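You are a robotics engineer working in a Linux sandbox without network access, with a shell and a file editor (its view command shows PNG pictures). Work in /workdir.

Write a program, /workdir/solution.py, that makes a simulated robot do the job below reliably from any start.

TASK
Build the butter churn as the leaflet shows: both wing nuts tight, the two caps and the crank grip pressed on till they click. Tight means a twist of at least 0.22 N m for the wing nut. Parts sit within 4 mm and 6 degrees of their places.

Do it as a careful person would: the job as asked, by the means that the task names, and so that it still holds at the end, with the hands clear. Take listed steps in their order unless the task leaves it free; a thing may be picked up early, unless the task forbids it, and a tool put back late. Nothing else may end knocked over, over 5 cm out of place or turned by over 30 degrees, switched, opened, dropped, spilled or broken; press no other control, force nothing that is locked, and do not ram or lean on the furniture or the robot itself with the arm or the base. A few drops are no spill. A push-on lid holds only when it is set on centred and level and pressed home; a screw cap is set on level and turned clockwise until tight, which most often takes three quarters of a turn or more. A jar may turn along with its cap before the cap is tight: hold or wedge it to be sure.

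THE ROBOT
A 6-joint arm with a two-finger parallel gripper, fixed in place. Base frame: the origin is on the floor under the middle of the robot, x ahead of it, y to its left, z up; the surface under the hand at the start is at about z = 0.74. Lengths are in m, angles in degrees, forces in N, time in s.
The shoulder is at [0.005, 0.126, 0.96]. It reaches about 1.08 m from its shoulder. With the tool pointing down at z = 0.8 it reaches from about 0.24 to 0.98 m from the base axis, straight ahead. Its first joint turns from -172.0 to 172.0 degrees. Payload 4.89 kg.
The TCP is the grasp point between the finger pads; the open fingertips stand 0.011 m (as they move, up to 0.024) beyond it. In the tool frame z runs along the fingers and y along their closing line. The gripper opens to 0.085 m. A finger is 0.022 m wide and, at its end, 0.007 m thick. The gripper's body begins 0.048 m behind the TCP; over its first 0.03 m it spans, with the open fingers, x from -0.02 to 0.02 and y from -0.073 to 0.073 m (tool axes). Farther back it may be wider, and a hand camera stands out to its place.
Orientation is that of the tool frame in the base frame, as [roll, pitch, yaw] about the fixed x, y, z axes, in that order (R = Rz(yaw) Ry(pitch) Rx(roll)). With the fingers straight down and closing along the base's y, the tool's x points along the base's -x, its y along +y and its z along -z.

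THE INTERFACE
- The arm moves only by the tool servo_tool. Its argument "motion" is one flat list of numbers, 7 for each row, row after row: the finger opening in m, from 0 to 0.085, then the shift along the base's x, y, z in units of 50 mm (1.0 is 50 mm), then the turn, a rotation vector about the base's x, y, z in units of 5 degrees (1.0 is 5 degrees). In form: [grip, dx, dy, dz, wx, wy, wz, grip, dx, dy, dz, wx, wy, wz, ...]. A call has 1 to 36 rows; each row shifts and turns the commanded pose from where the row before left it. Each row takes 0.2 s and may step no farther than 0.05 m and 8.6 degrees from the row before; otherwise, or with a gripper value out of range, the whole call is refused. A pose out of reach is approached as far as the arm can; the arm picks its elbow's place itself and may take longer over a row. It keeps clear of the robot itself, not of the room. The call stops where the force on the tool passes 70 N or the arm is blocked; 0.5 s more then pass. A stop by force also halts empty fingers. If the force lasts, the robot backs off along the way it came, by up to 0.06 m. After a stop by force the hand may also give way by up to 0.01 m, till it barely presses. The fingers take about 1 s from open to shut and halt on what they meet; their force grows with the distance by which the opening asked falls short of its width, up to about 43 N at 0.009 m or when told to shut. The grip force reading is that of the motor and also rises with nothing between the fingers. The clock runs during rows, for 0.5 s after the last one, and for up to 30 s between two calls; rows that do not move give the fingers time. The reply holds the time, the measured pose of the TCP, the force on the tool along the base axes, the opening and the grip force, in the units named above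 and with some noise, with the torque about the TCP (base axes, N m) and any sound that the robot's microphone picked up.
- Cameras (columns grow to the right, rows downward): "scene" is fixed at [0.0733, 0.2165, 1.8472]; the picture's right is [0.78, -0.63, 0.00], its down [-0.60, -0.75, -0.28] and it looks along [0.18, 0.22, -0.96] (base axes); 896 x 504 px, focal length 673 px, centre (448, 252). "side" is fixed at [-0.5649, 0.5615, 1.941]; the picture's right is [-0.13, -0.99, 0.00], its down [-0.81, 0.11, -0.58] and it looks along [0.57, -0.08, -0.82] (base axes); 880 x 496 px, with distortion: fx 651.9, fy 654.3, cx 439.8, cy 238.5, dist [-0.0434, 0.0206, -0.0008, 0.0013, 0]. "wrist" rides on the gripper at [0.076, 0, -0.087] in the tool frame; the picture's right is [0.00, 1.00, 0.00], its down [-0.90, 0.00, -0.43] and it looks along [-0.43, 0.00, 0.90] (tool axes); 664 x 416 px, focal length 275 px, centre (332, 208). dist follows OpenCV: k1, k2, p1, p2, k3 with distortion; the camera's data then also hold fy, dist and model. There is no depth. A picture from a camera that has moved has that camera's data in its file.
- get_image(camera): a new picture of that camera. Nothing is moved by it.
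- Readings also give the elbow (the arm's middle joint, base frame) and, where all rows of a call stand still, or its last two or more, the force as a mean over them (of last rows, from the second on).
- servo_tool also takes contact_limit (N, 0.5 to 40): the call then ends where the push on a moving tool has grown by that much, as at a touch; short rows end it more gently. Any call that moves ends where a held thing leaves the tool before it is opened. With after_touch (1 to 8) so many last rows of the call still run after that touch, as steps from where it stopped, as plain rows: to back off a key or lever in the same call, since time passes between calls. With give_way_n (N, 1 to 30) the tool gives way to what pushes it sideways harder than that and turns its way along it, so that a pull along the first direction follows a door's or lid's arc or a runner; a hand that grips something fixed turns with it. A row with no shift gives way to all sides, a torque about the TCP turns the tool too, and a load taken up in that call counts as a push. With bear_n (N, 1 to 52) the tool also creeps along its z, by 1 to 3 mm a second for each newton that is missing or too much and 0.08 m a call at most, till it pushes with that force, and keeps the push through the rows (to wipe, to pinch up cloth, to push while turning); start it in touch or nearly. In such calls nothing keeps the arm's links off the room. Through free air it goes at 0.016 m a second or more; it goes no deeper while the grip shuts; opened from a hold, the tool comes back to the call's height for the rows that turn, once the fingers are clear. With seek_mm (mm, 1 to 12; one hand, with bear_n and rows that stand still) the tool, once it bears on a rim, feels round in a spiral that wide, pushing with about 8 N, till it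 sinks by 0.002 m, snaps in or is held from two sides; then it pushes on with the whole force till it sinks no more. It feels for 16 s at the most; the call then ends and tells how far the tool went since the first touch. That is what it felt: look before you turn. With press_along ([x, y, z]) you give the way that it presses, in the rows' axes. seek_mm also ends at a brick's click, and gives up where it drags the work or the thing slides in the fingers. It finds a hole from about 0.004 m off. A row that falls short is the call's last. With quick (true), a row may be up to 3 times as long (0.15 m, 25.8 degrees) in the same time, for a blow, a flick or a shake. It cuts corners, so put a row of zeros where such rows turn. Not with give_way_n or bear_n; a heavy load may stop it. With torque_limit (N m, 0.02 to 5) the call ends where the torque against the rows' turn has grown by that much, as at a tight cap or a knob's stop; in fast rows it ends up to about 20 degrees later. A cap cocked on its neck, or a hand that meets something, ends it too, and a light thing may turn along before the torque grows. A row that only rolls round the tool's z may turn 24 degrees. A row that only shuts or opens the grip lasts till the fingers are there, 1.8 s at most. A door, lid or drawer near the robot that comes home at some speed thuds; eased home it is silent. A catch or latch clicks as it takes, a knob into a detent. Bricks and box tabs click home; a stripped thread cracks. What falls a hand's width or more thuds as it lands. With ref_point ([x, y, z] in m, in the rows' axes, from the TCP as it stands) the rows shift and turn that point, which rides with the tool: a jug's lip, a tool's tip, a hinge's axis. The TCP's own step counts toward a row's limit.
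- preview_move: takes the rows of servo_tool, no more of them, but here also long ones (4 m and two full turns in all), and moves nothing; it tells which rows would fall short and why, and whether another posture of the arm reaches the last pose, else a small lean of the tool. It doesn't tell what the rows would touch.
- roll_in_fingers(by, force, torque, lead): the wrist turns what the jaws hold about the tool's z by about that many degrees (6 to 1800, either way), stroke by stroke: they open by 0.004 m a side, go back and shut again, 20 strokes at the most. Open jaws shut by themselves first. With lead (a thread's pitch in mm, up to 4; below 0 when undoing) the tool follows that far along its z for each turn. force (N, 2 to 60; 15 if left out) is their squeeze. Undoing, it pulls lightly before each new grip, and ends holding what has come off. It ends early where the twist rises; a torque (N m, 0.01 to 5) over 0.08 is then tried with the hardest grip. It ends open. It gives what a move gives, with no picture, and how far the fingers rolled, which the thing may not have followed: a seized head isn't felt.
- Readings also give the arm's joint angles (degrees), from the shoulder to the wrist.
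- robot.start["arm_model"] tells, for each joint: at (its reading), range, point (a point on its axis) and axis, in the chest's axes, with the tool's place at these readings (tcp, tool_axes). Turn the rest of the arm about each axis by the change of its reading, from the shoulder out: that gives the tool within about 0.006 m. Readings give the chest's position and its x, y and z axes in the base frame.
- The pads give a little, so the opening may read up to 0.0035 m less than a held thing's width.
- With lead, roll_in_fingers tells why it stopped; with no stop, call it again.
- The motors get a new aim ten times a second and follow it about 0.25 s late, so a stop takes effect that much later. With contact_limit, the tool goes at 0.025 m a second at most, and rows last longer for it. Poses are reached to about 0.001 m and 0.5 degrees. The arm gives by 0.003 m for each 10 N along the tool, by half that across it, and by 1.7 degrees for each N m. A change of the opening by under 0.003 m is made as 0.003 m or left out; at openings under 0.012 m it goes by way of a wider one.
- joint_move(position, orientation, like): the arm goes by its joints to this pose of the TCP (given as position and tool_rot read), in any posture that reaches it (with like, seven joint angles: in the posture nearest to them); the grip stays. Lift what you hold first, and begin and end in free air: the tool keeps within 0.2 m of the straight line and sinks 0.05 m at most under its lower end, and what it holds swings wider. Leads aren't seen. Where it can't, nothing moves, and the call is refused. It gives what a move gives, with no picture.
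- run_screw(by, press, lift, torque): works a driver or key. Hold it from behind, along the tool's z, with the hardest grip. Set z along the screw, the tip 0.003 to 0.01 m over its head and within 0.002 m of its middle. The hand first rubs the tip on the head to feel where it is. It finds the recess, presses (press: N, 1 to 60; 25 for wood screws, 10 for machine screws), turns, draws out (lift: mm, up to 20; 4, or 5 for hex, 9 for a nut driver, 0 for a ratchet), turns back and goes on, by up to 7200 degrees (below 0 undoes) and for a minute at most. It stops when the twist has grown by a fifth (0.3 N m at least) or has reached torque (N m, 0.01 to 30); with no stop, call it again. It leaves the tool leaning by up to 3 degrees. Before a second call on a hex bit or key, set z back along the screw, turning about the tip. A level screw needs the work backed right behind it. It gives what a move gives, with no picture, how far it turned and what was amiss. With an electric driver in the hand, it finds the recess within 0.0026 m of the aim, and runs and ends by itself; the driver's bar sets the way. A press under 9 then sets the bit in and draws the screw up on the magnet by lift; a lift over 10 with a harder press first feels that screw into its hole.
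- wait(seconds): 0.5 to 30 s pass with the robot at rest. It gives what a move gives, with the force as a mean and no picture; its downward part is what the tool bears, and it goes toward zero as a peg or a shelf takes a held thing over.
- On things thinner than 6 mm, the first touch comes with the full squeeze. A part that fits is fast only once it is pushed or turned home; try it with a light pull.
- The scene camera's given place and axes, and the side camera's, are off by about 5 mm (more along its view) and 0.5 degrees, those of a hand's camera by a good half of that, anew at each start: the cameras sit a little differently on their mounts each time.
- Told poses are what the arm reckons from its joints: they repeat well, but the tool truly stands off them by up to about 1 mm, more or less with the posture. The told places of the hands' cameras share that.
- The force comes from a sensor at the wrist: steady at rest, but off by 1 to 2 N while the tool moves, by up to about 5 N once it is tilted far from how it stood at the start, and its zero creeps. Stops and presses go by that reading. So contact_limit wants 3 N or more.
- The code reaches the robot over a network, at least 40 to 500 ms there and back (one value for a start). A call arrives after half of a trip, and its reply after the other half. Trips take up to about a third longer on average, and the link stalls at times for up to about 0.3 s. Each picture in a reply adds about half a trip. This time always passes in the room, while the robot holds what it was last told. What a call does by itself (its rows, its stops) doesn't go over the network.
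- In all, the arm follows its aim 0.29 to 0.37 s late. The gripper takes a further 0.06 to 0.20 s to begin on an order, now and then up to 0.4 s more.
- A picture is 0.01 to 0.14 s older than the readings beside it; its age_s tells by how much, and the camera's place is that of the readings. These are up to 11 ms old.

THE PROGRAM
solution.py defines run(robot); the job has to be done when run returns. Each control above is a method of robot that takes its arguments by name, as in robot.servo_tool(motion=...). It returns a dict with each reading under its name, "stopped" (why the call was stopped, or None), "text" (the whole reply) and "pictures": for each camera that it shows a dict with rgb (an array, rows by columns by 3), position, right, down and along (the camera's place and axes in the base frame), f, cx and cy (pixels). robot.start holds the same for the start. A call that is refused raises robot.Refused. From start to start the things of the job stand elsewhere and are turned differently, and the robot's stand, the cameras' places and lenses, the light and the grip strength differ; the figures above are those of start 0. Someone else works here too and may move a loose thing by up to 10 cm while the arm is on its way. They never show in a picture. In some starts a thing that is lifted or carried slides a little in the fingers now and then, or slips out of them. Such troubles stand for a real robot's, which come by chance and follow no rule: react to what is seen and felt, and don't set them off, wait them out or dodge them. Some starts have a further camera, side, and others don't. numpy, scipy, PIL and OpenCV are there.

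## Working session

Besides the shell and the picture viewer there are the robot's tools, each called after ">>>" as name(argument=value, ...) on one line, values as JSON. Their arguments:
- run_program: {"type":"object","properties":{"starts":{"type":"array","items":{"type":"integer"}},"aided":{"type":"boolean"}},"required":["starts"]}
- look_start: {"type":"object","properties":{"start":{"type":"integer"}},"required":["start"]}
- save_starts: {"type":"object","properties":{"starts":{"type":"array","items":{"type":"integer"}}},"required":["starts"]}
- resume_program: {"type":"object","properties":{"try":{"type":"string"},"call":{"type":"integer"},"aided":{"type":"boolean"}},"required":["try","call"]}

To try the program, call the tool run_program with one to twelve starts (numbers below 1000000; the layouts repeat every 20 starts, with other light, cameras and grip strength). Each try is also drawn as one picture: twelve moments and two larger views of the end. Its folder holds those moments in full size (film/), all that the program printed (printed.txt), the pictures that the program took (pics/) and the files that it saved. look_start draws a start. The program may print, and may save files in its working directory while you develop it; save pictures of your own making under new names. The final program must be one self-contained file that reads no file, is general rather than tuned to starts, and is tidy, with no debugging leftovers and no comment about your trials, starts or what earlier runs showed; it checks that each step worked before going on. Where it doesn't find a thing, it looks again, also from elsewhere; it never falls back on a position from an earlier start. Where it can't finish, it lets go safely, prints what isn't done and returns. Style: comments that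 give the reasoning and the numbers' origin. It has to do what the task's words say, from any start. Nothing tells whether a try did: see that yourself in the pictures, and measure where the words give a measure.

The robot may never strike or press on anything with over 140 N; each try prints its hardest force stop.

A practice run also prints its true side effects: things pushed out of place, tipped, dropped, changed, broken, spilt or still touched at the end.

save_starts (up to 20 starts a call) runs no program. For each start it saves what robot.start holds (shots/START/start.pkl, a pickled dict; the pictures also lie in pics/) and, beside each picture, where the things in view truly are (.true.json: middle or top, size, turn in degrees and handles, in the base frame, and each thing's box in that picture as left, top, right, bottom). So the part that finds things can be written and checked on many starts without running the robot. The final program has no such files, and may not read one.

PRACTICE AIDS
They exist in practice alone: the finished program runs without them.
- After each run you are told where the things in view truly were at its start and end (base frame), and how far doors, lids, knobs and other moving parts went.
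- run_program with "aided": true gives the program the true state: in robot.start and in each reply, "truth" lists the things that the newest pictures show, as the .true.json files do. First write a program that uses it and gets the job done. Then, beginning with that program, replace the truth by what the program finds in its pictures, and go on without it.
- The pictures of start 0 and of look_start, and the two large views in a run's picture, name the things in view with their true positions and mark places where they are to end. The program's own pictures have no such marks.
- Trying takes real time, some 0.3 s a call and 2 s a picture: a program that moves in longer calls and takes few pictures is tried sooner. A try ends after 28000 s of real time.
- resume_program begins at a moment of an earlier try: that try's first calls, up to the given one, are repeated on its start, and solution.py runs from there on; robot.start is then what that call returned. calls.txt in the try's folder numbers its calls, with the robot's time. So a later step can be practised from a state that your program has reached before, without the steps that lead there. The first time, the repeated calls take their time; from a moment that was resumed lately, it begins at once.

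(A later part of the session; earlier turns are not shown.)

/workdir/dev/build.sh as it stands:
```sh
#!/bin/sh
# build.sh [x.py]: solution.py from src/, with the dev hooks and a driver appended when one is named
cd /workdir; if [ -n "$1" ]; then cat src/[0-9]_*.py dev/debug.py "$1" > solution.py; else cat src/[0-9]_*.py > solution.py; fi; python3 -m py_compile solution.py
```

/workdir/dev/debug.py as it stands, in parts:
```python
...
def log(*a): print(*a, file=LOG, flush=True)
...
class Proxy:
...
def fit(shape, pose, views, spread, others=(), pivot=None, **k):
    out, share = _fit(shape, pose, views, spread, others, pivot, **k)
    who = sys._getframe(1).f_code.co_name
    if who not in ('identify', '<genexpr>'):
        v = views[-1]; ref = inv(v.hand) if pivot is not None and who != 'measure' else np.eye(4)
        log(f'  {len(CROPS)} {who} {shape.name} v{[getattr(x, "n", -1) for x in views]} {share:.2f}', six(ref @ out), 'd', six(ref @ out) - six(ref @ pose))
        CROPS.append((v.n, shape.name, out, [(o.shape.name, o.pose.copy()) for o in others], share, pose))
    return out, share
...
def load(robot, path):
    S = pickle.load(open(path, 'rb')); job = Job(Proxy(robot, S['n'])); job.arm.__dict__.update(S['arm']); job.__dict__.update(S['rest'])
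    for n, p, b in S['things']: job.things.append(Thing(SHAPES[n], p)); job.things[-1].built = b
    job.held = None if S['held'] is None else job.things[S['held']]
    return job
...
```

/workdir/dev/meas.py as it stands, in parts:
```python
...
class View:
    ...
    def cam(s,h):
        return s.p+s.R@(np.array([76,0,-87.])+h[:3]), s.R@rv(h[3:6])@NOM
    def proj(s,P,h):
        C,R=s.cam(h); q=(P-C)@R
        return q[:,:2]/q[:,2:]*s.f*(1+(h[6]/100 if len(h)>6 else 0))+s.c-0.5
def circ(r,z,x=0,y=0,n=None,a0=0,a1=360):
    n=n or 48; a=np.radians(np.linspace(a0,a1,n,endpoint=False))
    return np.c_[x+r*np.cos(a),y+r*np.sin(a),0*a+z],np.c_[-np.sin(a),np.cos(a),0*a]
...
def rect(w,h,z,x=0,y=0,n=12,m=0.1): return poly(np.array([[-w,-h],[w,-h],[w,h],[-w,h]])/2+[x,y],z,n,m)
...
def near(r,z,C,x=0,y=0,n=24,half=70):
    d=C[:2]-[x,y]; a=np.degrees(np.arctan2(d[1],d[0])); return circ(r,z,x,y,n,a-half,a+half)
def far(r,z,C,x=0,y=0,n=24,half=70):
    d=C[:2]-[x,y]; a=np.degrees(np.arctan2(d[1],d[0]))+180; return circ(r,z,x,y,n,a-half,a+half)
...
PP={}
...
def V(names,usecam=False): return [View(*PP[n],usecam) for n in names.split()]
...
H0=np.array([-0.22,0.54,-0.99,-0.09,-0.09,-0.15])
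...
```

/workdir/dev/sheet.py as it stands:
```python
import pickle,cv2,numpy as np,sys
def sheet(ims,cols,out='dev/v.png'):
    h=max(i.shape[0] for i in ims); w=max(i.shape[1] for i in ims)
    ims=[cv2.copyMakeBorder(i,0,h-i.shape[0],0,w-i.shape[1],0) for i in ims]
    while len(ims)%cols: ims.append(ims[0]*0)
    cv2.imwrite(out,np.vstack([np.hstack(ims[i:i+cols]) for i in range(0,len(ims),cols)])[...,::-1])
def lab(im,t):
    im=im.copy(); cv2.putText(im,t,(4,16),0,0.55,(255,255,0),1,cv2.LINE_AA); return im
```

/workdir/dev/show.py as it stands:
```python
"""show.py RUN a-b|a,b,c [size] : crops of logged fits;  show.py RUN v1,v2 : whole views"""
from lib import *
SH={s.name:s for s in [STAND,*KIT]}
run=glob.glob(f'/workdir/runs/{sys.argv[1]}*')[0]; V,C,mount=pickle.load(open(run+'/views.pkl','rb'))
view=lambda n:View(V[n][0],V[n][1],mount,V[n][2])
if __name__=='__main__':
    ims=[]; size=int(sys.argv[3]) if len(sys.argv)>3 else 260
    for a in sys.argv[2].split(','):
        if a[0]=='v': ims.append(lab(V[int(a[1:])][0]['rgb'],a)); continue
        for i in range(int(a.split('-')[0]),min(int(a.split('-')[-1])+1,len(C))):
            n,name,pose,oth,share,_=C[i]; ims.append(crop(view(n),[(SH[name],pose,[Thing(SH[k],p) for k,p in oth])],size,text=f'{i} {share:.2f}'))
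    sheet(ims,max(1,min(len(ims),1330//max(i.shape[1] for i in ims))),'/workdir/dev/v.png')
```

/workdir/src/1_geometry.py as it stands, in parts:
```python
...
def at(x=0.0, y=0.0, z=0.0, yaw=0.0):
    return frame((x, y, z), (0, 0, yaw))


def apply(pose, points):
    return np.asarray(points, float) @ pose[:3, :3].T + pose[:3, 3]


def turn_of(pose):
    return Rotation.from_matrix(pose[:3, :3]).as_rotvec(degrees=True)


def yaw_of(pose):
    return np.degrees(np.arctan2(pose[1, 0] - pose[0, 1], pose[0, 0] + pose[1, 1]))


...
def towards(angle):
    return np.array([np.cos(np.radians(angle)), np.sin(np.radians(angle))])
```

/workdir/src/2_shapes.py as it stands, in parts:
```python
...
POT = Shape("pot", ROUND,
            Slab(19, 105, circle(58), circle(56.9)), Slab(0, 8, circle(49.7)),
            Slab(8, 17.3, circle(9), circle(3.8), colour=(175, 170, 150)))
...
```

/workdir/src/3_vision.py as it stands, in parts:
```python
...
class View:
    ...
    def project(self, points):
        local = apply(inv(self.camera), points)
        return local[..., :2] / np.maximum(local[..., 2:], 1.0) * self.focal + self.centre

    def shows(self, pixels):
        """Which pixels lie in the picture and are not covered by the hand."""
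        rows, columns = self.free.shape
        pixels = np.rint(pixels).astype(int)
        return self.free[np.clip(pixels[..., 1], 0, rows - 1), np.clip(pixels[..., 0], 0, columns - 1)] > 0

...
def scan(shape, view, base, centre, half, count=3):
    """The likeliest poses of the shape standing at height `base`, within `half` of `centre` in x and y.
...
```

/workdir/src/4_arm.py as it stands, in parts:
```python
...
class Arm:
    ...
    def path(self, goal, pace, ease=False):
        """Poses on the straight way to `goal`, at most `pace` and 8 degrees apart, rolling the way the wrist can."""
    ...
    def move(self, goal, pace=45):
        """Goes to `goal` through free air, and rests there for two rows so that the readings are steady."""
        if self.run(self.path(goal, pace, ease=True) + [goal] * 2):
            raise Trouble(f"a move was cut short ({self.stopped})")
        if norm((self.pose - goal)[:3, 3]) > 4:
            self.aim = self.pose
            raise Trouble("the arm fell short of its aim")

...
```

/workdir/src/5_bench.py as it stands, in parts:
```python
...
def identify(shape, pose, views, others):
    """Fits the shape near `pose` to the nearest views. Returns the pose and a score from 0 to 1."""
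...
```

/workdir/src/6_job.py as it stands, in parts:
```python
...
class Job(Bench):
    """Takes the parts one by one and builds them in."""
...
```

View /workdir/dev/v.png

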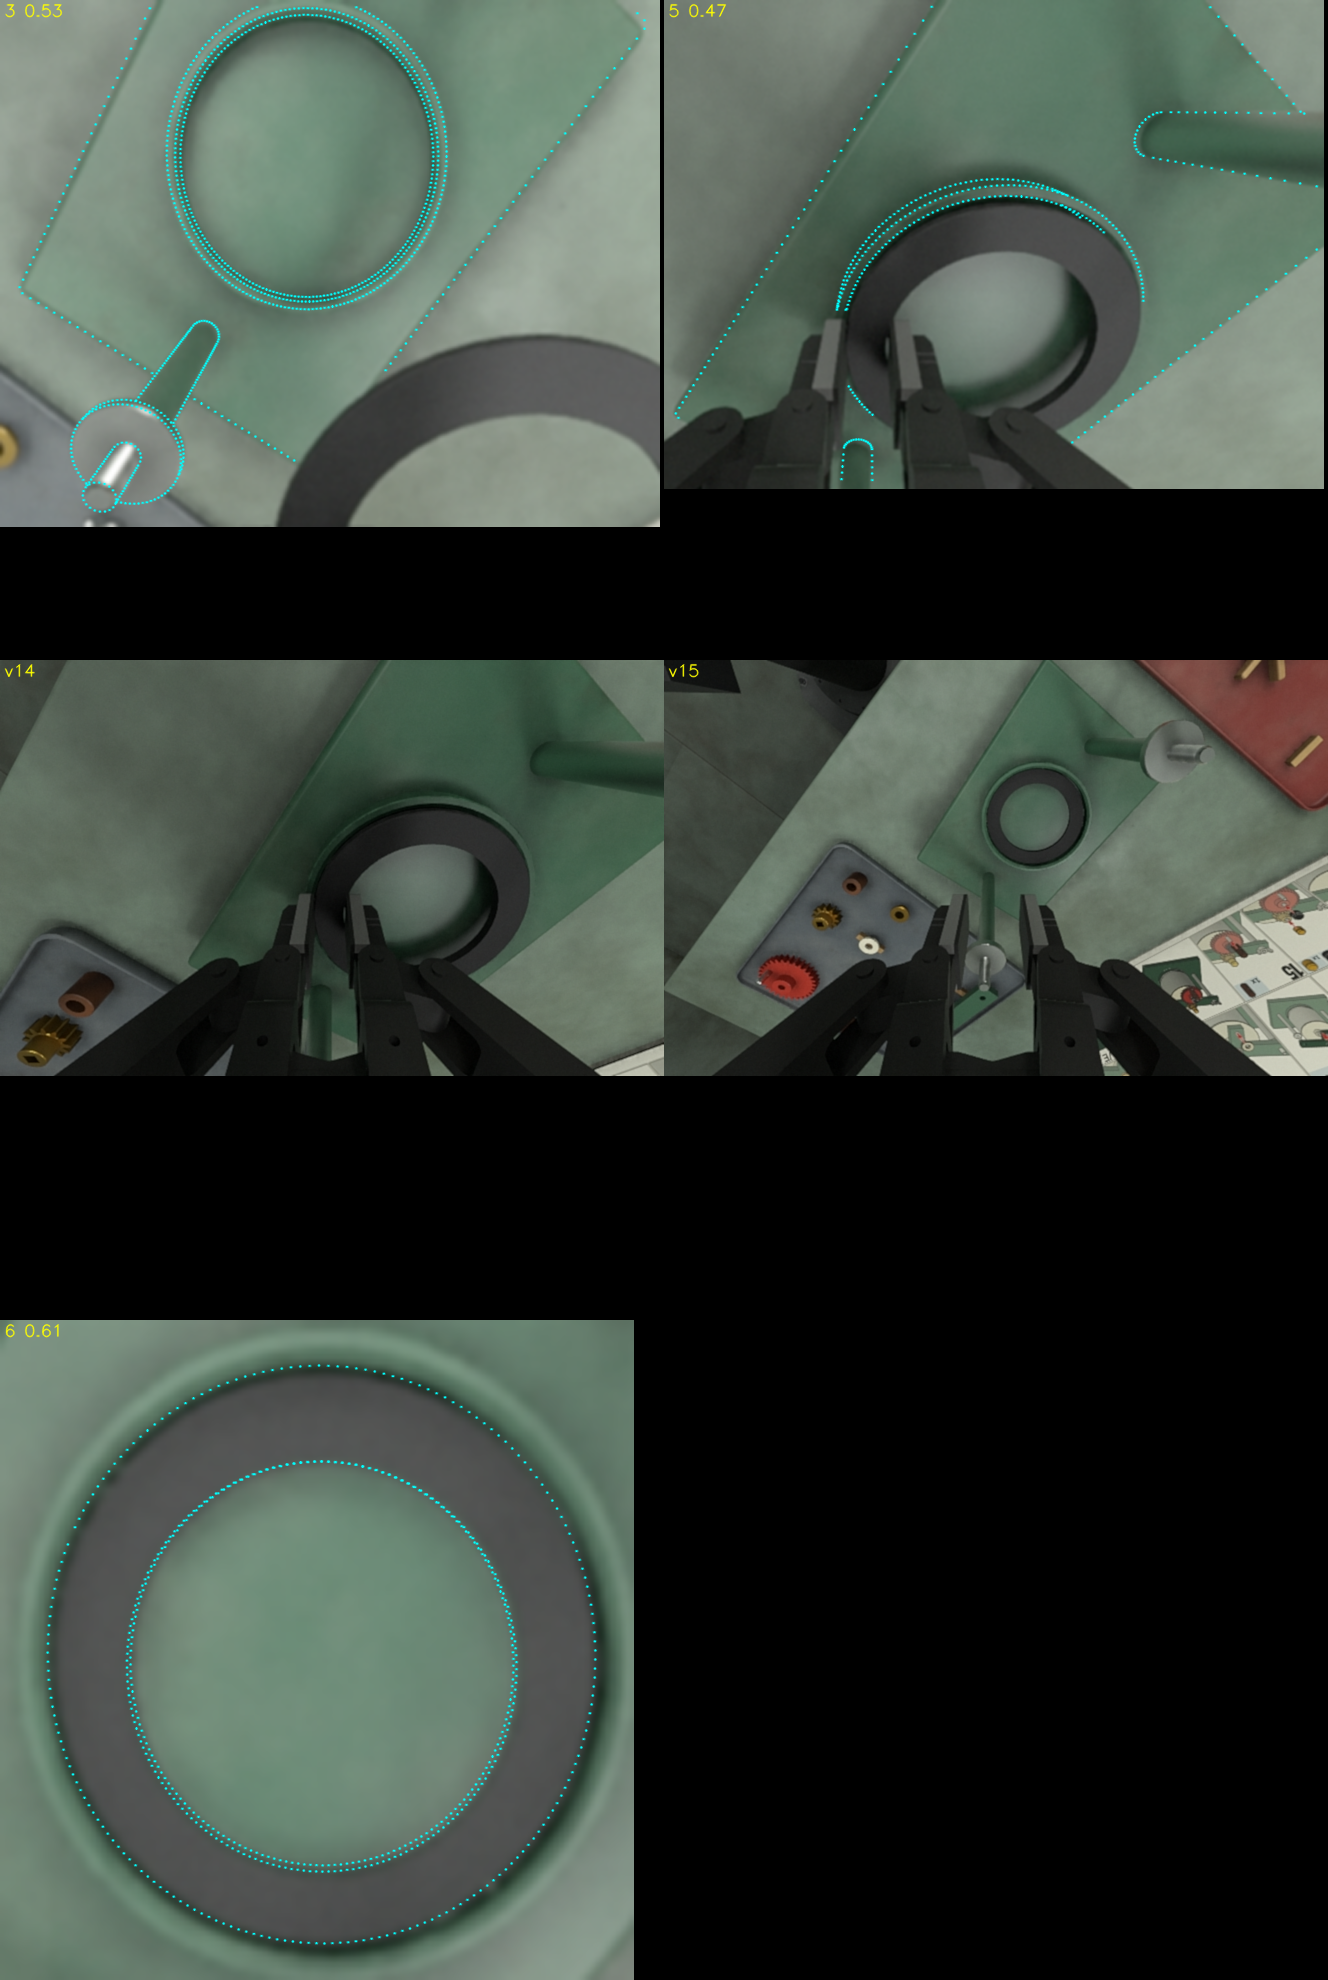

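```bash
cd /workdir; cat > dev/m8.py <<'E'
from meas import *
VV,_,mount=pickle.load(open('runs/011_start0/views.pkl','rb'))
for i,(c,h,o) in enumerate(VV): PP[f'n{i}']=(c,{'position':h[:3,3]/1000})
D=[]
vs=V('3stand_low 3stand_top 3stand_side 4stand_side 5spin0 5spin90 5spin-90 n13 n15 n16')
def raw(v,P,size=440,g=.55):
    uv=v.proj(P,H0); lo=np.clip(uv.min(0)-5,0,[640,400]).astype(int); hi=np.clip(uv.max(0)+5,lo+10,[664,416]).astype(int); s=size/max(hi-lo)
    im=cv2.GaussianBlur(v.rgb,(0,0),.6)[lo[1]:hi[1],lo[0]:hi[0]].astype(float); im=np.clip(im/np.percentile(im,97),0,1)
    return cv2.resize((255*im).astype(np.uint8),None,fx=s,fy=s,interpolation=cv2.INTER_CUBIC)
P=np.vstack([circ(75,z,273,417.5)[0] for z in (750,780)])
sheet([raw(v,P) for v in vs[:6]],3)
print([v.cam(H0)[0] for v in vs])
E
python3 dev/m8.py; cat > dev/t7.py <<'E'
import sys; sys.argv=['','011']
from show import *
vs=[view(i) for i in range(10)]; T=at(42,777.5,744)
print([ (bool(v.shows(v.project(apply(T,[0,0,52])))), v.project(apply(T,[0,0,52])).round()) for v in vs])
for v in vs[2:6]: print([ (P[:2,3].round(),round(identify(POT,P,vs,())[1],2)) for P in scan(POT,v,744,v.hand[:2,3],230)])
E
python3 dev/t7.py
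```

```text
[array([255.66, 393.66, 921.27]), array([ 273.32,  417.63, 1061.25]), array([219.83, 241.5 , 994.63]), array([310.78, 635.4 , 879.71]), array([ 230.19,  356.12, 1078.01]), array([ 335.1 ,  375.41, 1078.08]), array([ 210.29,  460.36, 1077.94]), array([ 273.11,  418.81, 1048.89]), array([ 198.32,  373.93, 1047.7 ]), array([ 240.21,  418.15, 1046.25])]
[(True, array([550., 266.])), (True, array([637., 236.])), (False, array([443., 341.])), (True, array([340., 323.])), (True, array([342., 230.])), (True, array([472., 230.])), (False, array([790., 232.])), (False, array([917., 231.])), (False, array([818., 324.])), (False, array([697., 342.]))]
[(array([-54., 631.]), np.float64(0.13)), (array([180., 421.]), np.float64(0.11)), (array([186., 298.]), np.float64(0.1))]
[(array([-60., 632.]), np.float64(0.13)), (array([-39., 658.]), np.float64(0.13)), (array([-84., 610.]), np.float64(0.11))]
[(array([-59., 639.]), np.float64(0.13)), (array([-38., 654.]), np.float64(0.13)), (array([-35., 627.]), np.float64(0.11))]
[(array([-27., 632.]), np.float64(0.11)), (array([279., 419.]), np.float64(0.16)), (array([-36., 656.]), np.float64(0.13))]
```

View /workdir/dev/v.png

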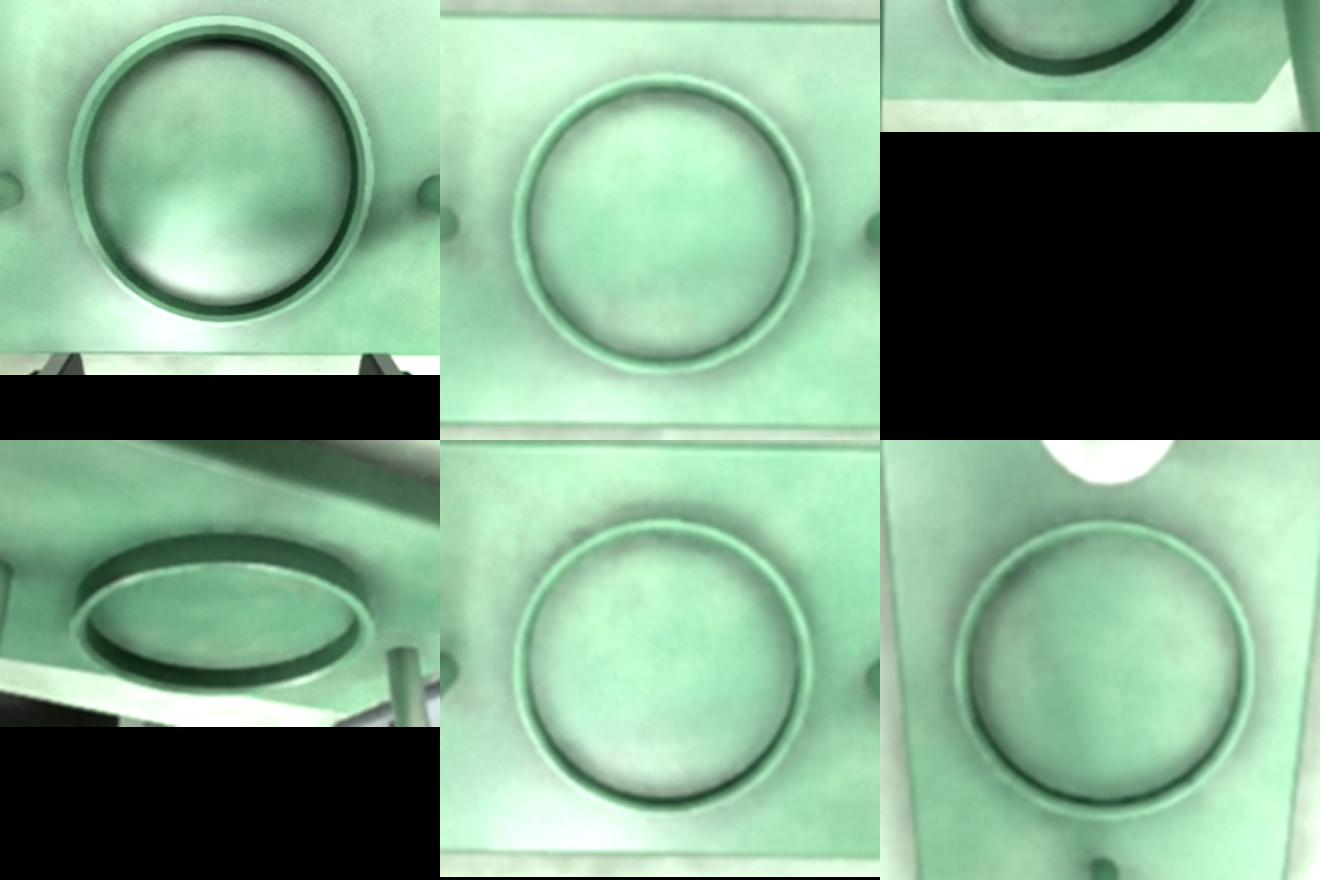

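```bash
cd /workdir; cat >> dev/m8.py <<'E'
vs=V('3stand_low 4stand_side 3stand_top 3stand_side n13 5spin0 5spin90 5spin-90 5spin45 5spin135 5spin-45')
def m(p,C):
    d=np.hypot(*C[:2]); L=[circ(p['ri'],p['zt'],n=60) if d<100 else far(p['ri'],p['zt'],C), circ(p['ro'],p['zt'],n=60) if d<100 else near(p['ro'],p['zt'],C)]
    L.append(circ(p['ri'],p['zf'],n=60) if d<40 else far(p['ri'],p['zf'],C,half=60))
    if d>150: L.append(near(p['ro'],p['zb'],C,half=55))
    return L
p=fit(m,vs,dict(x=273,y=417.5,z=740,ri=51.5,ro=55.5,zt=35,zf=24,zb=20),'x y ri ro zt zf zb',H0,Ls=(3,3,2,2),draw=(D,3,430))[0]
def m(p,C): return [rect(p['w'],p['l'],p['zb'],n=30)]
fit(m,vs,dict(x=p['x'],y=p['y'],z=740,w=230,l=160,zb=20,yaw=-34),'x y w l zb yaw',H0,Ls=(4,3,2,2),draw=(D,3,430))
def m(p,C): return [f for x in (-p['px'],p['px']) for f in (sil(p['r'],30,120,C,x),far(p['rc'],p['zc'],C,x,half=150))] if C[2]>200 else [sil(p['r'],30,120,C,x) for x in (-p['px'],p['px'])]
fit(m,vs,dict(x=p['x'],y=p['y'],z=740,px=85,r=6.7,rc=14.7,zc=156,yaw=-34),'x y px r rc zc yaw',H0,Ls=(4,3,2,2))
sheet(D,3)
E
python3 dev/m8.py | tail -3
cat > dev/x.py <<'E'
def run(robot):
    job = Job(Proxy(robot, 0)); arm = job.arm; rng = np.random.default_rng(0); out = []
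    for z in (800, 900, 1020, 1110):
        for az in (10, 50, 90):
            for dh in (0, 90):
                g = at(*600 * towards(az), z, az + dh); rows = []; prev = arm.aim
                for pose in arm.path(at(*600 * towards(az), 1040, az + dh), 200)[-1:] + [g] + [at(*r * towards(az), z, az + dh) for r in range(460, 240, -20)]:
                    rows += [.085, *(pose - prev)[:3, 3] / 50, *turn_of(pose @ inv(prev)) / 5]; prev = pose
                try: log(z, az, dh, robot.preview_move(motion=[float(v) for v in rows])['text'][:170])
                except robot.Refused as e: log(z, az, dh, 'refused', e)
    base = at(500, 300, 960, 30); arm.move(base)
    def go(tag, poses):
        arm.run(poses); out.append((tag, [p.copy() for p in poses], arm.pose.copy()))
    for k in range(25): go('big', arm.path(at(*rng.uniform(-30, 30, 3), rng.uniform(-5, 5)) @ at(0, 0, 0) * 0 + base @ at(*rng.uniform(-30, 30, 3), rng.uniform(-10, 10)), 45, True) + [arm.aim] * 0)
    go('z', [base] * 1) if norm((arm.aim - base)[:3, 3]) < 45 and abs(yaw_of(arm.aim) - 30) < 8 else arm.move(base)
    for k in range(16): go('stepx', [at(0.25, 0, 0) @ arm.aim] * 2)
    for k in range(16): go('stepy', [at(0, -0.25, 0) @ arm.aim] * 2)
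    for k in range(12): go('stepz', [at(0, 0, 0.25) @ arm.aim] * 2)
    for k in range(12): go('yaw', [arm.aim @ at(yaw=0.12)] * 2)
    for d in (2, 4, 8, 16):
        for k in range(12):
            g = base @ at(*rng.uniform(-1, 1, 3)); go(f'out{d}', [at(*d * towards(rng.uniform(0, 360)), 0) @ g] * 3 + [g] * 3)
    pickle.dump(out, open('out.pkl', 'wb'))
E
dev/build.sh dev/x.py
```

```text
x=272.78(0.02) y=417.03(0.02) ri=52.59(0.03) ro=55.40(0.03) zt=36.59(0.09) zf=21.17(0.12) zb=19.89(0.17) | med 0.243 1496
x=273.01(0.03) y=417.04(0.02) w=229.67(0.08) l=155.06(0.06) zb=21.87(0.08) yaw=-34.53(0.02) | med 0.201 1067
x=272.94(0.02) y=417.24(0.02) px=84.81(0.03) r=6.78(0.02) rc=14.61(0.02) zc=156.27(0.08) yaw=-34.47(0.01) | med 0.223 733
```

View /workdir/dev/v.png

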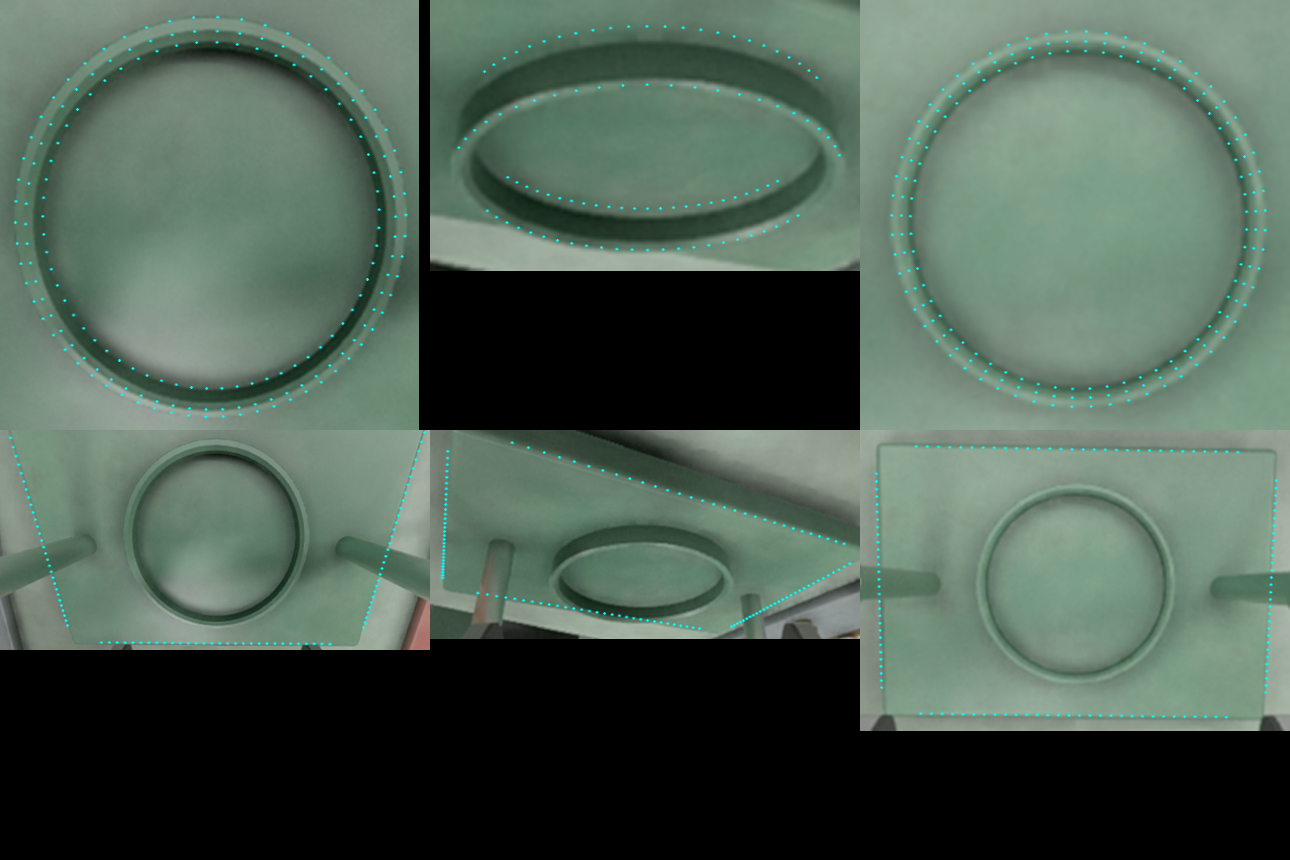

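>>> run_program(starts=[0], aided=true)

```text
start 0: the program ran to its end; ended at 181 s after 155 calls; force stops 0; side effects: none; picture: runs/012_start0/film.png
truly, at the start (base frame, m): churn stand middle [0.273, 0.418, 0.83], turned -34.0 degrees; rubber seat middle [0.174, 0.703, 0.754], turned -31.0 degrees; churn pot middle [0.042, 0.778, 0.796], turned -31.0 degrees; square shaft middle [0.098, 0.51, 0.83], turned -31.0 degrees; wooden dasher middle [0.035, 0.56, 0.754], turned -31.0 degrees; wooden dasher middle [0.114, 0.613, 0.754], turned -31.0 degrees; wooden spacer middle [0.359, 0.209, 0.754], turned -43.0 degrees; splash lid middle [-0.044, 0.642, 0.754], turned -31.0 degrees; churn bridge middle [0.587, 0.285, 0.777], turned -43.0 degrees; flanged bush middle [0.403, 0.256, 0.75], turned -43.0 degrees; small gear middle [0.41, 0.161, 0.756], turned -43.0 degrees; thrust washer middle [0.454, 0.209, 0.754], turned -43.0 degrees; crank wheel middle [0.519, 0.08, 0.761], turned -43.0 degrees; wing nut middle [0.458, 0.308, 0.753], turned 27.0 degrees; wing nut middle [0.51, 0.273, 0.753], turned 27.0 degrees; shaft cap middle [0.506, 0.181, 0.751], turned -43.0 degrees
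truly, at the end (base frame, m): churn stand middle [0.273, 0.418, 0.83], turned -34.0 degrees; rubber seat middle [0.174, 0.703, 0.754], turned -31.0 degrees; churn pot middle [0.042, 0.778, 0.796], turned -31.0 degrees; square shaft middle [0.098, 0.51, 0.83], turned -31.0 degrees; wooden dasher middle [0.035, 0.56, 0.754], turned -31.0 degrees; wooden dasher middle [0.114, 0.613, 0.754], turned -31.0 degrees; wooden spacer middle [0.359, 0.209, 0.754], turned -43.0 degrees; splash lid middle [-0.044, 0.642, 0.754], turned -31.0 degrees; churn bridge middle [0.587, 0.285, 0.777], turned -43.0 degrees; flanged bush middle [0.403, 0.256, 0.75], turned -43.0 degrees; small gear middle [0.41, 0.161, 0.756], turned -43.0 degrees; thrust washer middle [0.454, 0.209, 0.754], turned -43.0 degrees; crank wheel middle [0.519, 0.08, 0.761], turned -43.0 degrees; wing nut middle [0.458, 0.308, 0.753], turned 27.0 degrees; wing nut middle [0.51, 0.273, 0.753], turned 27.0 degrees; shaft cap middle [0.506, 0.181, 0.751], turned -43.0 degrees
```

```bash
cd /workdir; cat > dev/m8.py <<'E'
from meas import *
VV,_,mount=pickle.load(open('runs/011_start0/views.pkl','rb'))
for i,(c,h,o) in enumerate(VV): PP[f'n{i}']=(c,{'position':h[:3,3]/1000})
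vs=V('3stand_low 4stand_side 3stand_top 3stand_side n13 n14 5spin0 5spin90 5spin-90 5spin45 5spin135 5spin-45 n2 n9 n5 n6 n0 n1')
def m(p,C): return [rect(p['w'],p['l'],p['zb'],n=30)]
fit(m,vs,dict(x=272.9,y=417.1,z=740,w=227,l=153,zb=24,yaw=-34.5),'x y w l zb yaw',H0,Ls=(2,2,2))
fit(m,vs,dict(x=272.9,y=417.1,z=740,w=227,l=153,zb=24,yaw=-34.5),'x y w l yaw',H0,Ls=(2,2,2))
def m(p,C):
    d=np.hypot(*C[:2]); return [far(p['ri'],p['zf'],C,half=60),near(p['ro'],p['zb'],C,half=55),near(p['ro'],p['zt'],C,half=55),far(p['ri'],p['zt'],C,half=60)]
fit(m,V('4stand_side 3stand_side n2 n9 n5 n6'),dict(x=272.9,y=417.1,z=740,ri=52.3,ro=55.6,zt=36.5,zf=24,zb=24),'zt zf zb',H0,Ls=(2,2,2))
E
python3 dev/m8.py; head -24 runs/012_start0/log.txt | cut -c1-150; cat > dev/t8.py <<'E'
from lib import *
O=pickle.load(open('runs/012_start0/out.pkl','rb'))
for tag in dict.fromkeys(o[0] for o in O):
    L=[o for o in O if o[0]==tag]
    if tag.startswith('step') or tag=='yaw':
        print(tag); print(np.array([np.r_[(o[2]-L[0][1][-1])[:3,3],yaw_of(o[2])-yaw_of(L[0][1][-1])] for o in L]).T.round(1))
    else:
        E=np.array([np.r_[(o[2]-o[1][-1])[:3,3],turn_of(o[2]@inv(o[1][-1]))] for o in L]); print(tag,'mean',E.mean(0),'std',E.std(0),'max',abs(E).max(0))
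E
python3 dev/t8.py
```

```text
x=272.96(0.02) y=417.00(0.02) w=229.07(0.07) l=154.57(0.05) zb=22.82(0.07) yaw=-34.53(0.02) | med 0.21 1710
x=272.91(0.02) y=416.96(0.02) w=228.20(0.05) l=154.12(0.04) yaw=-34.52(0.02) | med 0.27 1702
zt=35.20(0.06) zf=23.08(0.09) zb=24.57(0.07) | med 0.241 400
800 10 0 would fall short: row 11, 12, 13 (row 11: the arm would meet the robot's body; short by 0.023 m and 0.0 degrees; another posture of the arm r
800 10 90 would fall short: row 11, 12, 13 (row 11: the arm would meet the robot's body; short by 0.023 m and 0.0 degrees; another posture of the arm 
800 50 0 would fall short: row 12, 13 (row 12: the arm would meet the robot's body; short by 0.019 m and 0.0 degrees; another posture of the arm reach
800 50 90 would fall short: row 12, 13 (row 12: the arm would meet the robot's body; short by 0.019 m and 0.0 degrees; another posture of the arm reac
800 90 0 every row is in reach
800 90 90 every row is in reach
900 10 0 every row is in reach
900 10 90 every row is in reach
900 50 0 would fall short: row 12, 13 (row 12: the arm would meet the robot's body; short by 0.014 m and 0.0 degrees; another posture of the arm reach
900 50 90 would fall short: row 12, 13 (row 12: the arm would meet the robot's body; short by 0.013 m and 0.0 degrees; another posture of the arm reac
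900 90 0 would fall short: row 10, 11, 12, 13 (row 10: the arm would meet the robot's body; short by 0.02 m and 0.0 degrees; no clear posture reaches 
900 90 90 would fall short: row 10, 11, 12, 13 (row 10: the arm would meet the robot's body; short by 0.02 m and 0.0 degrees; no clear posture reaches
1020 10 0 every row is in reach
1020 10 90 every row is in reach
1020 50 0 would fall short: row 7, 8, 9, 10, 11, 12, 13 (row 7: the arm would meet the robot's body; short by 0.009 m and 0.0 degrees; another posture
1020 50 90 would fall short: row 7, 8, 9, 10, 11, 12, 13 (row 7: the arm would meet the robot's body; short by 0.009 m and 0.0 degrees; another postur
1020 90 0 would fall short: row 7, 8, 9, 10, 11, 12, 13 (row 7: the arm would meet the robot's body; short by 0.02 m and 0.0 degrees; no clear posture
1020 90 90 would fall short: row 7, 8, 9, 10, 11, 12, 13 (row 7: the arm would meet the robot's body; short by 0.02 m and 0.0 degrees; no clear postur
1110 10 0 every row is in reach
1110 10 90 every row is in reach
1110 50 0 would fall short: row 7, 8, 9, 10, 11, 12, 13 (row 7: the arm would meet the robot's body; short by 0.023 m and 0.0 degrees; another posture
1110 50 90 would fall short: row 7, 8, 9, 10, 11, 12, 13 (row 7: the arm would meet the robot's body; short by 0.023 m and 0.0 degrees; another postur
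1110 90 0 would fall short: row 6, 7, 8, 9, 10, 11, 12, 13 (row 6: the arm would meet the robot's body; short by 0.016 m and 0.0 degrees; another post
1110 90 90 would fall short: row 6, 7, 8, 9, 10, 11, 12, 13 (row 6: the arm would meet the robot's body; short by 0.016 m and 0.0 degrees; another pos
big mean [-0.3  -0.14 -0.25  0.01 -0.04  0.01] std [0.34 0.32 0.32 0.13 0.1  0.14] max [1.06 1.06 0.74 0.25 0.22 0.29]
z mean [-0.9  -0.6  -0.8  -0.1   0.17  0.1 ] std [0. 0. 0. 0. 0. 0.] max [0.9  0.6  0.8  0.1  0.17 0.1 ]
stepx
[[-0.6 -0.6 -0.6  0.2  0.2  0.2  0.2  0.2  1.7  1.7  1.7  1.7  1.7  1.7  1.7  3.1]
 [ 0.3  0.3  0.3 -0.4 -0.4 -0.4 -0.4 -0.4 -0.3 -0.3 -0.3 -0.3 -0.3 -0.3 -0.3  0. ]
 [-0.3 -0.3 -0.3 -0.4 -0.4 -0.4 -0.4 -0.4 -0.8 -0.7 -0.7 -0.7 -0.7 -0.7 -0.7 -0.4]
 [ 0.1  0.1  0.1  0.1  0.1  0.1  0.1  0.1  0.1  0.1  0.1  0.1  0.1  0.1  0.1  0.1]]
stepy
[[-0.6 -1.3 -1.3 -1.3 -1.3 -1.3 -1.3 -1.1 -1.1 -1.1 -1.1 -1.1 -1.1 -1.1 -1.6 -1. ]
 [ 0.3 -0.9 -0.9 -0.9 -0.9 -0.9 -0.9 -2.2 -2.2 -2.2 -2.2 -2.2 -2.2 -2.2 -2.9 -3.5]
 [-0.4 -0.5 -0.5 -0.5 -0.5 -0.5 -0.5 -0.4 -0.4 -0.4 -0.4 -0.4 -0.4 -0.4 -0.5 -0.7]
 [ 0.1  0.1  0.1  0.1  0.1  0.1  0.1  0.1  0.1  0.1  0.1  0.1  0.1  0.1  0.1  0.1]]
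stepz
[[-1.  -0.8 -0.8 -0.8 -0.8 -0.8 -0.8 -0.8 -0.8 -0.8 -0.8 -1. ]
 [ 0.3  0.4  0.4  0.4  0.4  0.4  0.4  0.4  0.4  0.4  0.4  0.3]
 [-0.9  0.5  0.5  0.5  0.5  0.5  1.1  1.1  1.1  1.1  1.1  2.1]
 [ 0.1  0.1  0.1  0.1  0.1  0.1  0.1  0.1  0.1  0.1  0.1  0.1]]
yaw
[[-1.  -1.  -1.  -1.  -1.  -1.  -1.  -1.  -1.  -1.  -1.  -1. ]
 [ 0.3  0.3  0.3  0.3  0.3  0.3  0.3  0.2  0.2  0.3  0.2  0.3]
 [-0.7 -0.6 -0.6 -0.7 -0.7 -0.7 -0.7 -0.7 -0.7 -0.7 -0.7 -0.7]
 [-0.  -0.  -0.   0.5  0.5  0.5  0.5  1.   1.   1.   1.   1. ]]
out2 mean [-1.2   0.72 -0.87 -0.13  0.03  0.1 ] std [0.31 0.25 0.31 0.01 0.02 0.  ] max [1.6  1.15 1.45 0.14 0.05 0.1 ]
out4 mean [-1.34  0.63 -0.78 -0.13  0.02  0.1 ] std [0.23 0.3  0.32 0.02 0.03 0.  ] max [1.63 1.19 1.26 0.14 0.05 0.1 ]
out8 mean [-1.38  0.78 -0.84 -0.13  0.02  0.1 ] std [0.32 0.3  0.16 0.02 0.03 0.  ] max [1.81 1.23 1.14 0.14 0.05 0.1 ]
out16 mean [-1.37  0.66 -0.86 -0.13  0.02  0.1 ] std [0.29 0.23 0.38 0.02 0.03 0.  ] max [1.82 0.96 1.49 0.14 0.05 0.1 ]
```

```bash
cd /workdir; cat > dev/t8.py <<'E'
from lib import *
O=pickle.load(open('runs/012_start0/out.pkl','rb'))
np.set_printoptions(precision=1,linewidth=250)
E=np.array([(o[2]-o[1][-1])[:3,3] for o in O])
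print(E[:26].T); print(E[74:100].T); print(E[-24:].T)
print(np.array([(o[1][-1]-(o[1][-2] if len(o[1])>1 else o[1][-1]))[:3,3] for o in O[:26]]).T)
E
python3 dev/t8.py; sed -n 25,27p runs/012_start0/log.txt | cut -c1-200; sed -n 24,30p runs/012_start0/calls.txt
```

```text
[[-0.6 -1.1 -0.4 -0.2 -0.6 -0.2  0.1 -0.5 -0.2 -0.6 -0.4  0.   0.1 -0.1  0.5 -0.1  0.1 -0.5 -0.7  0.  -0.6 -0.5 -0.1 -0.6 -0.4 -0.9]
 [-0.  -0.2 -0.2 -0.2 -0.4 -0.2 -1.1  0.2 -0.1  0.4 -0.  -0.2  0.1 -0.1 -0.2 -0.2  0.3 -0.6  0.4 -0.5  0.1  0.   0.  -0.6  0.  -0.6]
 [-0.5 -0.3 -0.1 -0.  -0.1  0.5 -0.5  0.5  0.4 -0.7 -0.1 -0.4 -0.2 -0.4 -0.4 -0.3 -0.6 -0.2 -0.3 -0.5 -0.5 -0.3 -0.6 -0.  -0.7 -0.8]]
[[-1.  -1.  -1.  -1.  -1.  -1.  -1.  -1.  -0.9 -1.2 -0.9 -1.4 -0.9 -1.4 -1.6 -0.7 -0.9 -1.6 -1.5 -1.4 -1.5 -1.6 -1.4 -1.  -0.9 -1. ]
 [ 0.3  0.3  0.3  0.2  0.2  0.3  0.2  0.3  0.4  1.   0.9  1.1  0.3  0.7  0.4  0.7  0.8  0.9  0.7  0.6  0.8  0.3  0.5  0.8  0.3  0.7]
 [-0.7 -0.7 -0.7 -0.7 -0.7 -0.7 -0.7 -0.7 -1.2 -0.9 -1.5 -1.  -0.5 -0.9 -0.7 -1.1 -0.6 -0.3 -0.9 -0.8 -1.3 -0.5 -1.  -1.  -0.6 -1.2]]
[[-0.7 -0.8 -1.3 -1.5 -1.6 -1.4 -1.3 -1.8 -1.7 -1.4 -1.5 -1.4 -1.8 -0.8 -1.4 -1.6 -1.1 -1.1 -1.5 -1.2 -1.6 -1.2 -1.3 -1.8]
 [ 0.5  0.9  0.9  0.4  0.6  0.3  1.1  1.   1.2  0.6  1.1  0.9  0.9  0.7  0.9  0.8  0.6  0.7  0.4  0.1  0.6  0.8  0.5  1. ]
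 [-1.1 -0.8 -0.8 -1.1 -1.1 -0.7 -0.8 -0.7 -0.8 -0.6 -0.8 -0.8 -1.5 -1.1 -0.8 -1.2 -1.2 -1.2 -1.1 -0.6 -0.3 -0.4 -0.7 -0.3]]
[[  1.9   7.2 -22.9   9.2   0.   -2.5  12.5 -14.4   0.4  -3.4  -1.4 -12.3  21.6  -5.5  16.5 -20.    9.5  -7.2  -7.1  12.1  -2.1 -10.1  13.2   0.   -8.7   0. ]
 [ 15.4 -11.1 -10.1  23.5   0.   -1.4  -7.2  -3.4  -3.   13.5  -9.9  -2.6  -9.4   1.9  -2.   -5.5  16.5  -3.    4.1  -5.2   0.6 -10.2   9.8   0.   -1.6   0. ]
 [  3.2   1.8  -1.8   0.5   0.  -21.2   1.6  -7.4  16.2   4.8  -7.1   8.1  -5.4  -1.6   3.4   1.4 -18.   16.8 -25.2  12.8  -5.2  18.3 -22.2   0.   11.8   0. ]]
   #1 servo {} [499.9 299.6 960.1] yaw 30.1 F [-0.1, -0.4, 0.1] T [0.06, -0.02, 0.02] w 85.1 0.0 ['mean force: [0.09, -0.24, 0.07]']
   #84 servo {} [499.1 299.7 959.1] yaw 30.1 F [0.3, -0.1, -0.1] T [0.01, 0.04, 0.0] w 85.1 0.0 ['mean force: [0.07, -0.15, -0.13]']
   #85 servo {} [498.8 301.3 960. ] yaw 30.1 F [0.1, 0.0, -0.1] T [0.02, 0.01, 0.0] w 85.1 0.0 ['mean force: [0.22, -0.25, 0.03]']
24 1.7 s preview_move
25 4.1 s servo_tool
26 5.2 s servo_tool
27 6.4 s servo_tool
28 7.5 s servo_tool
29 8.6 s servo_tool
30 9.4 s servo_tool
```

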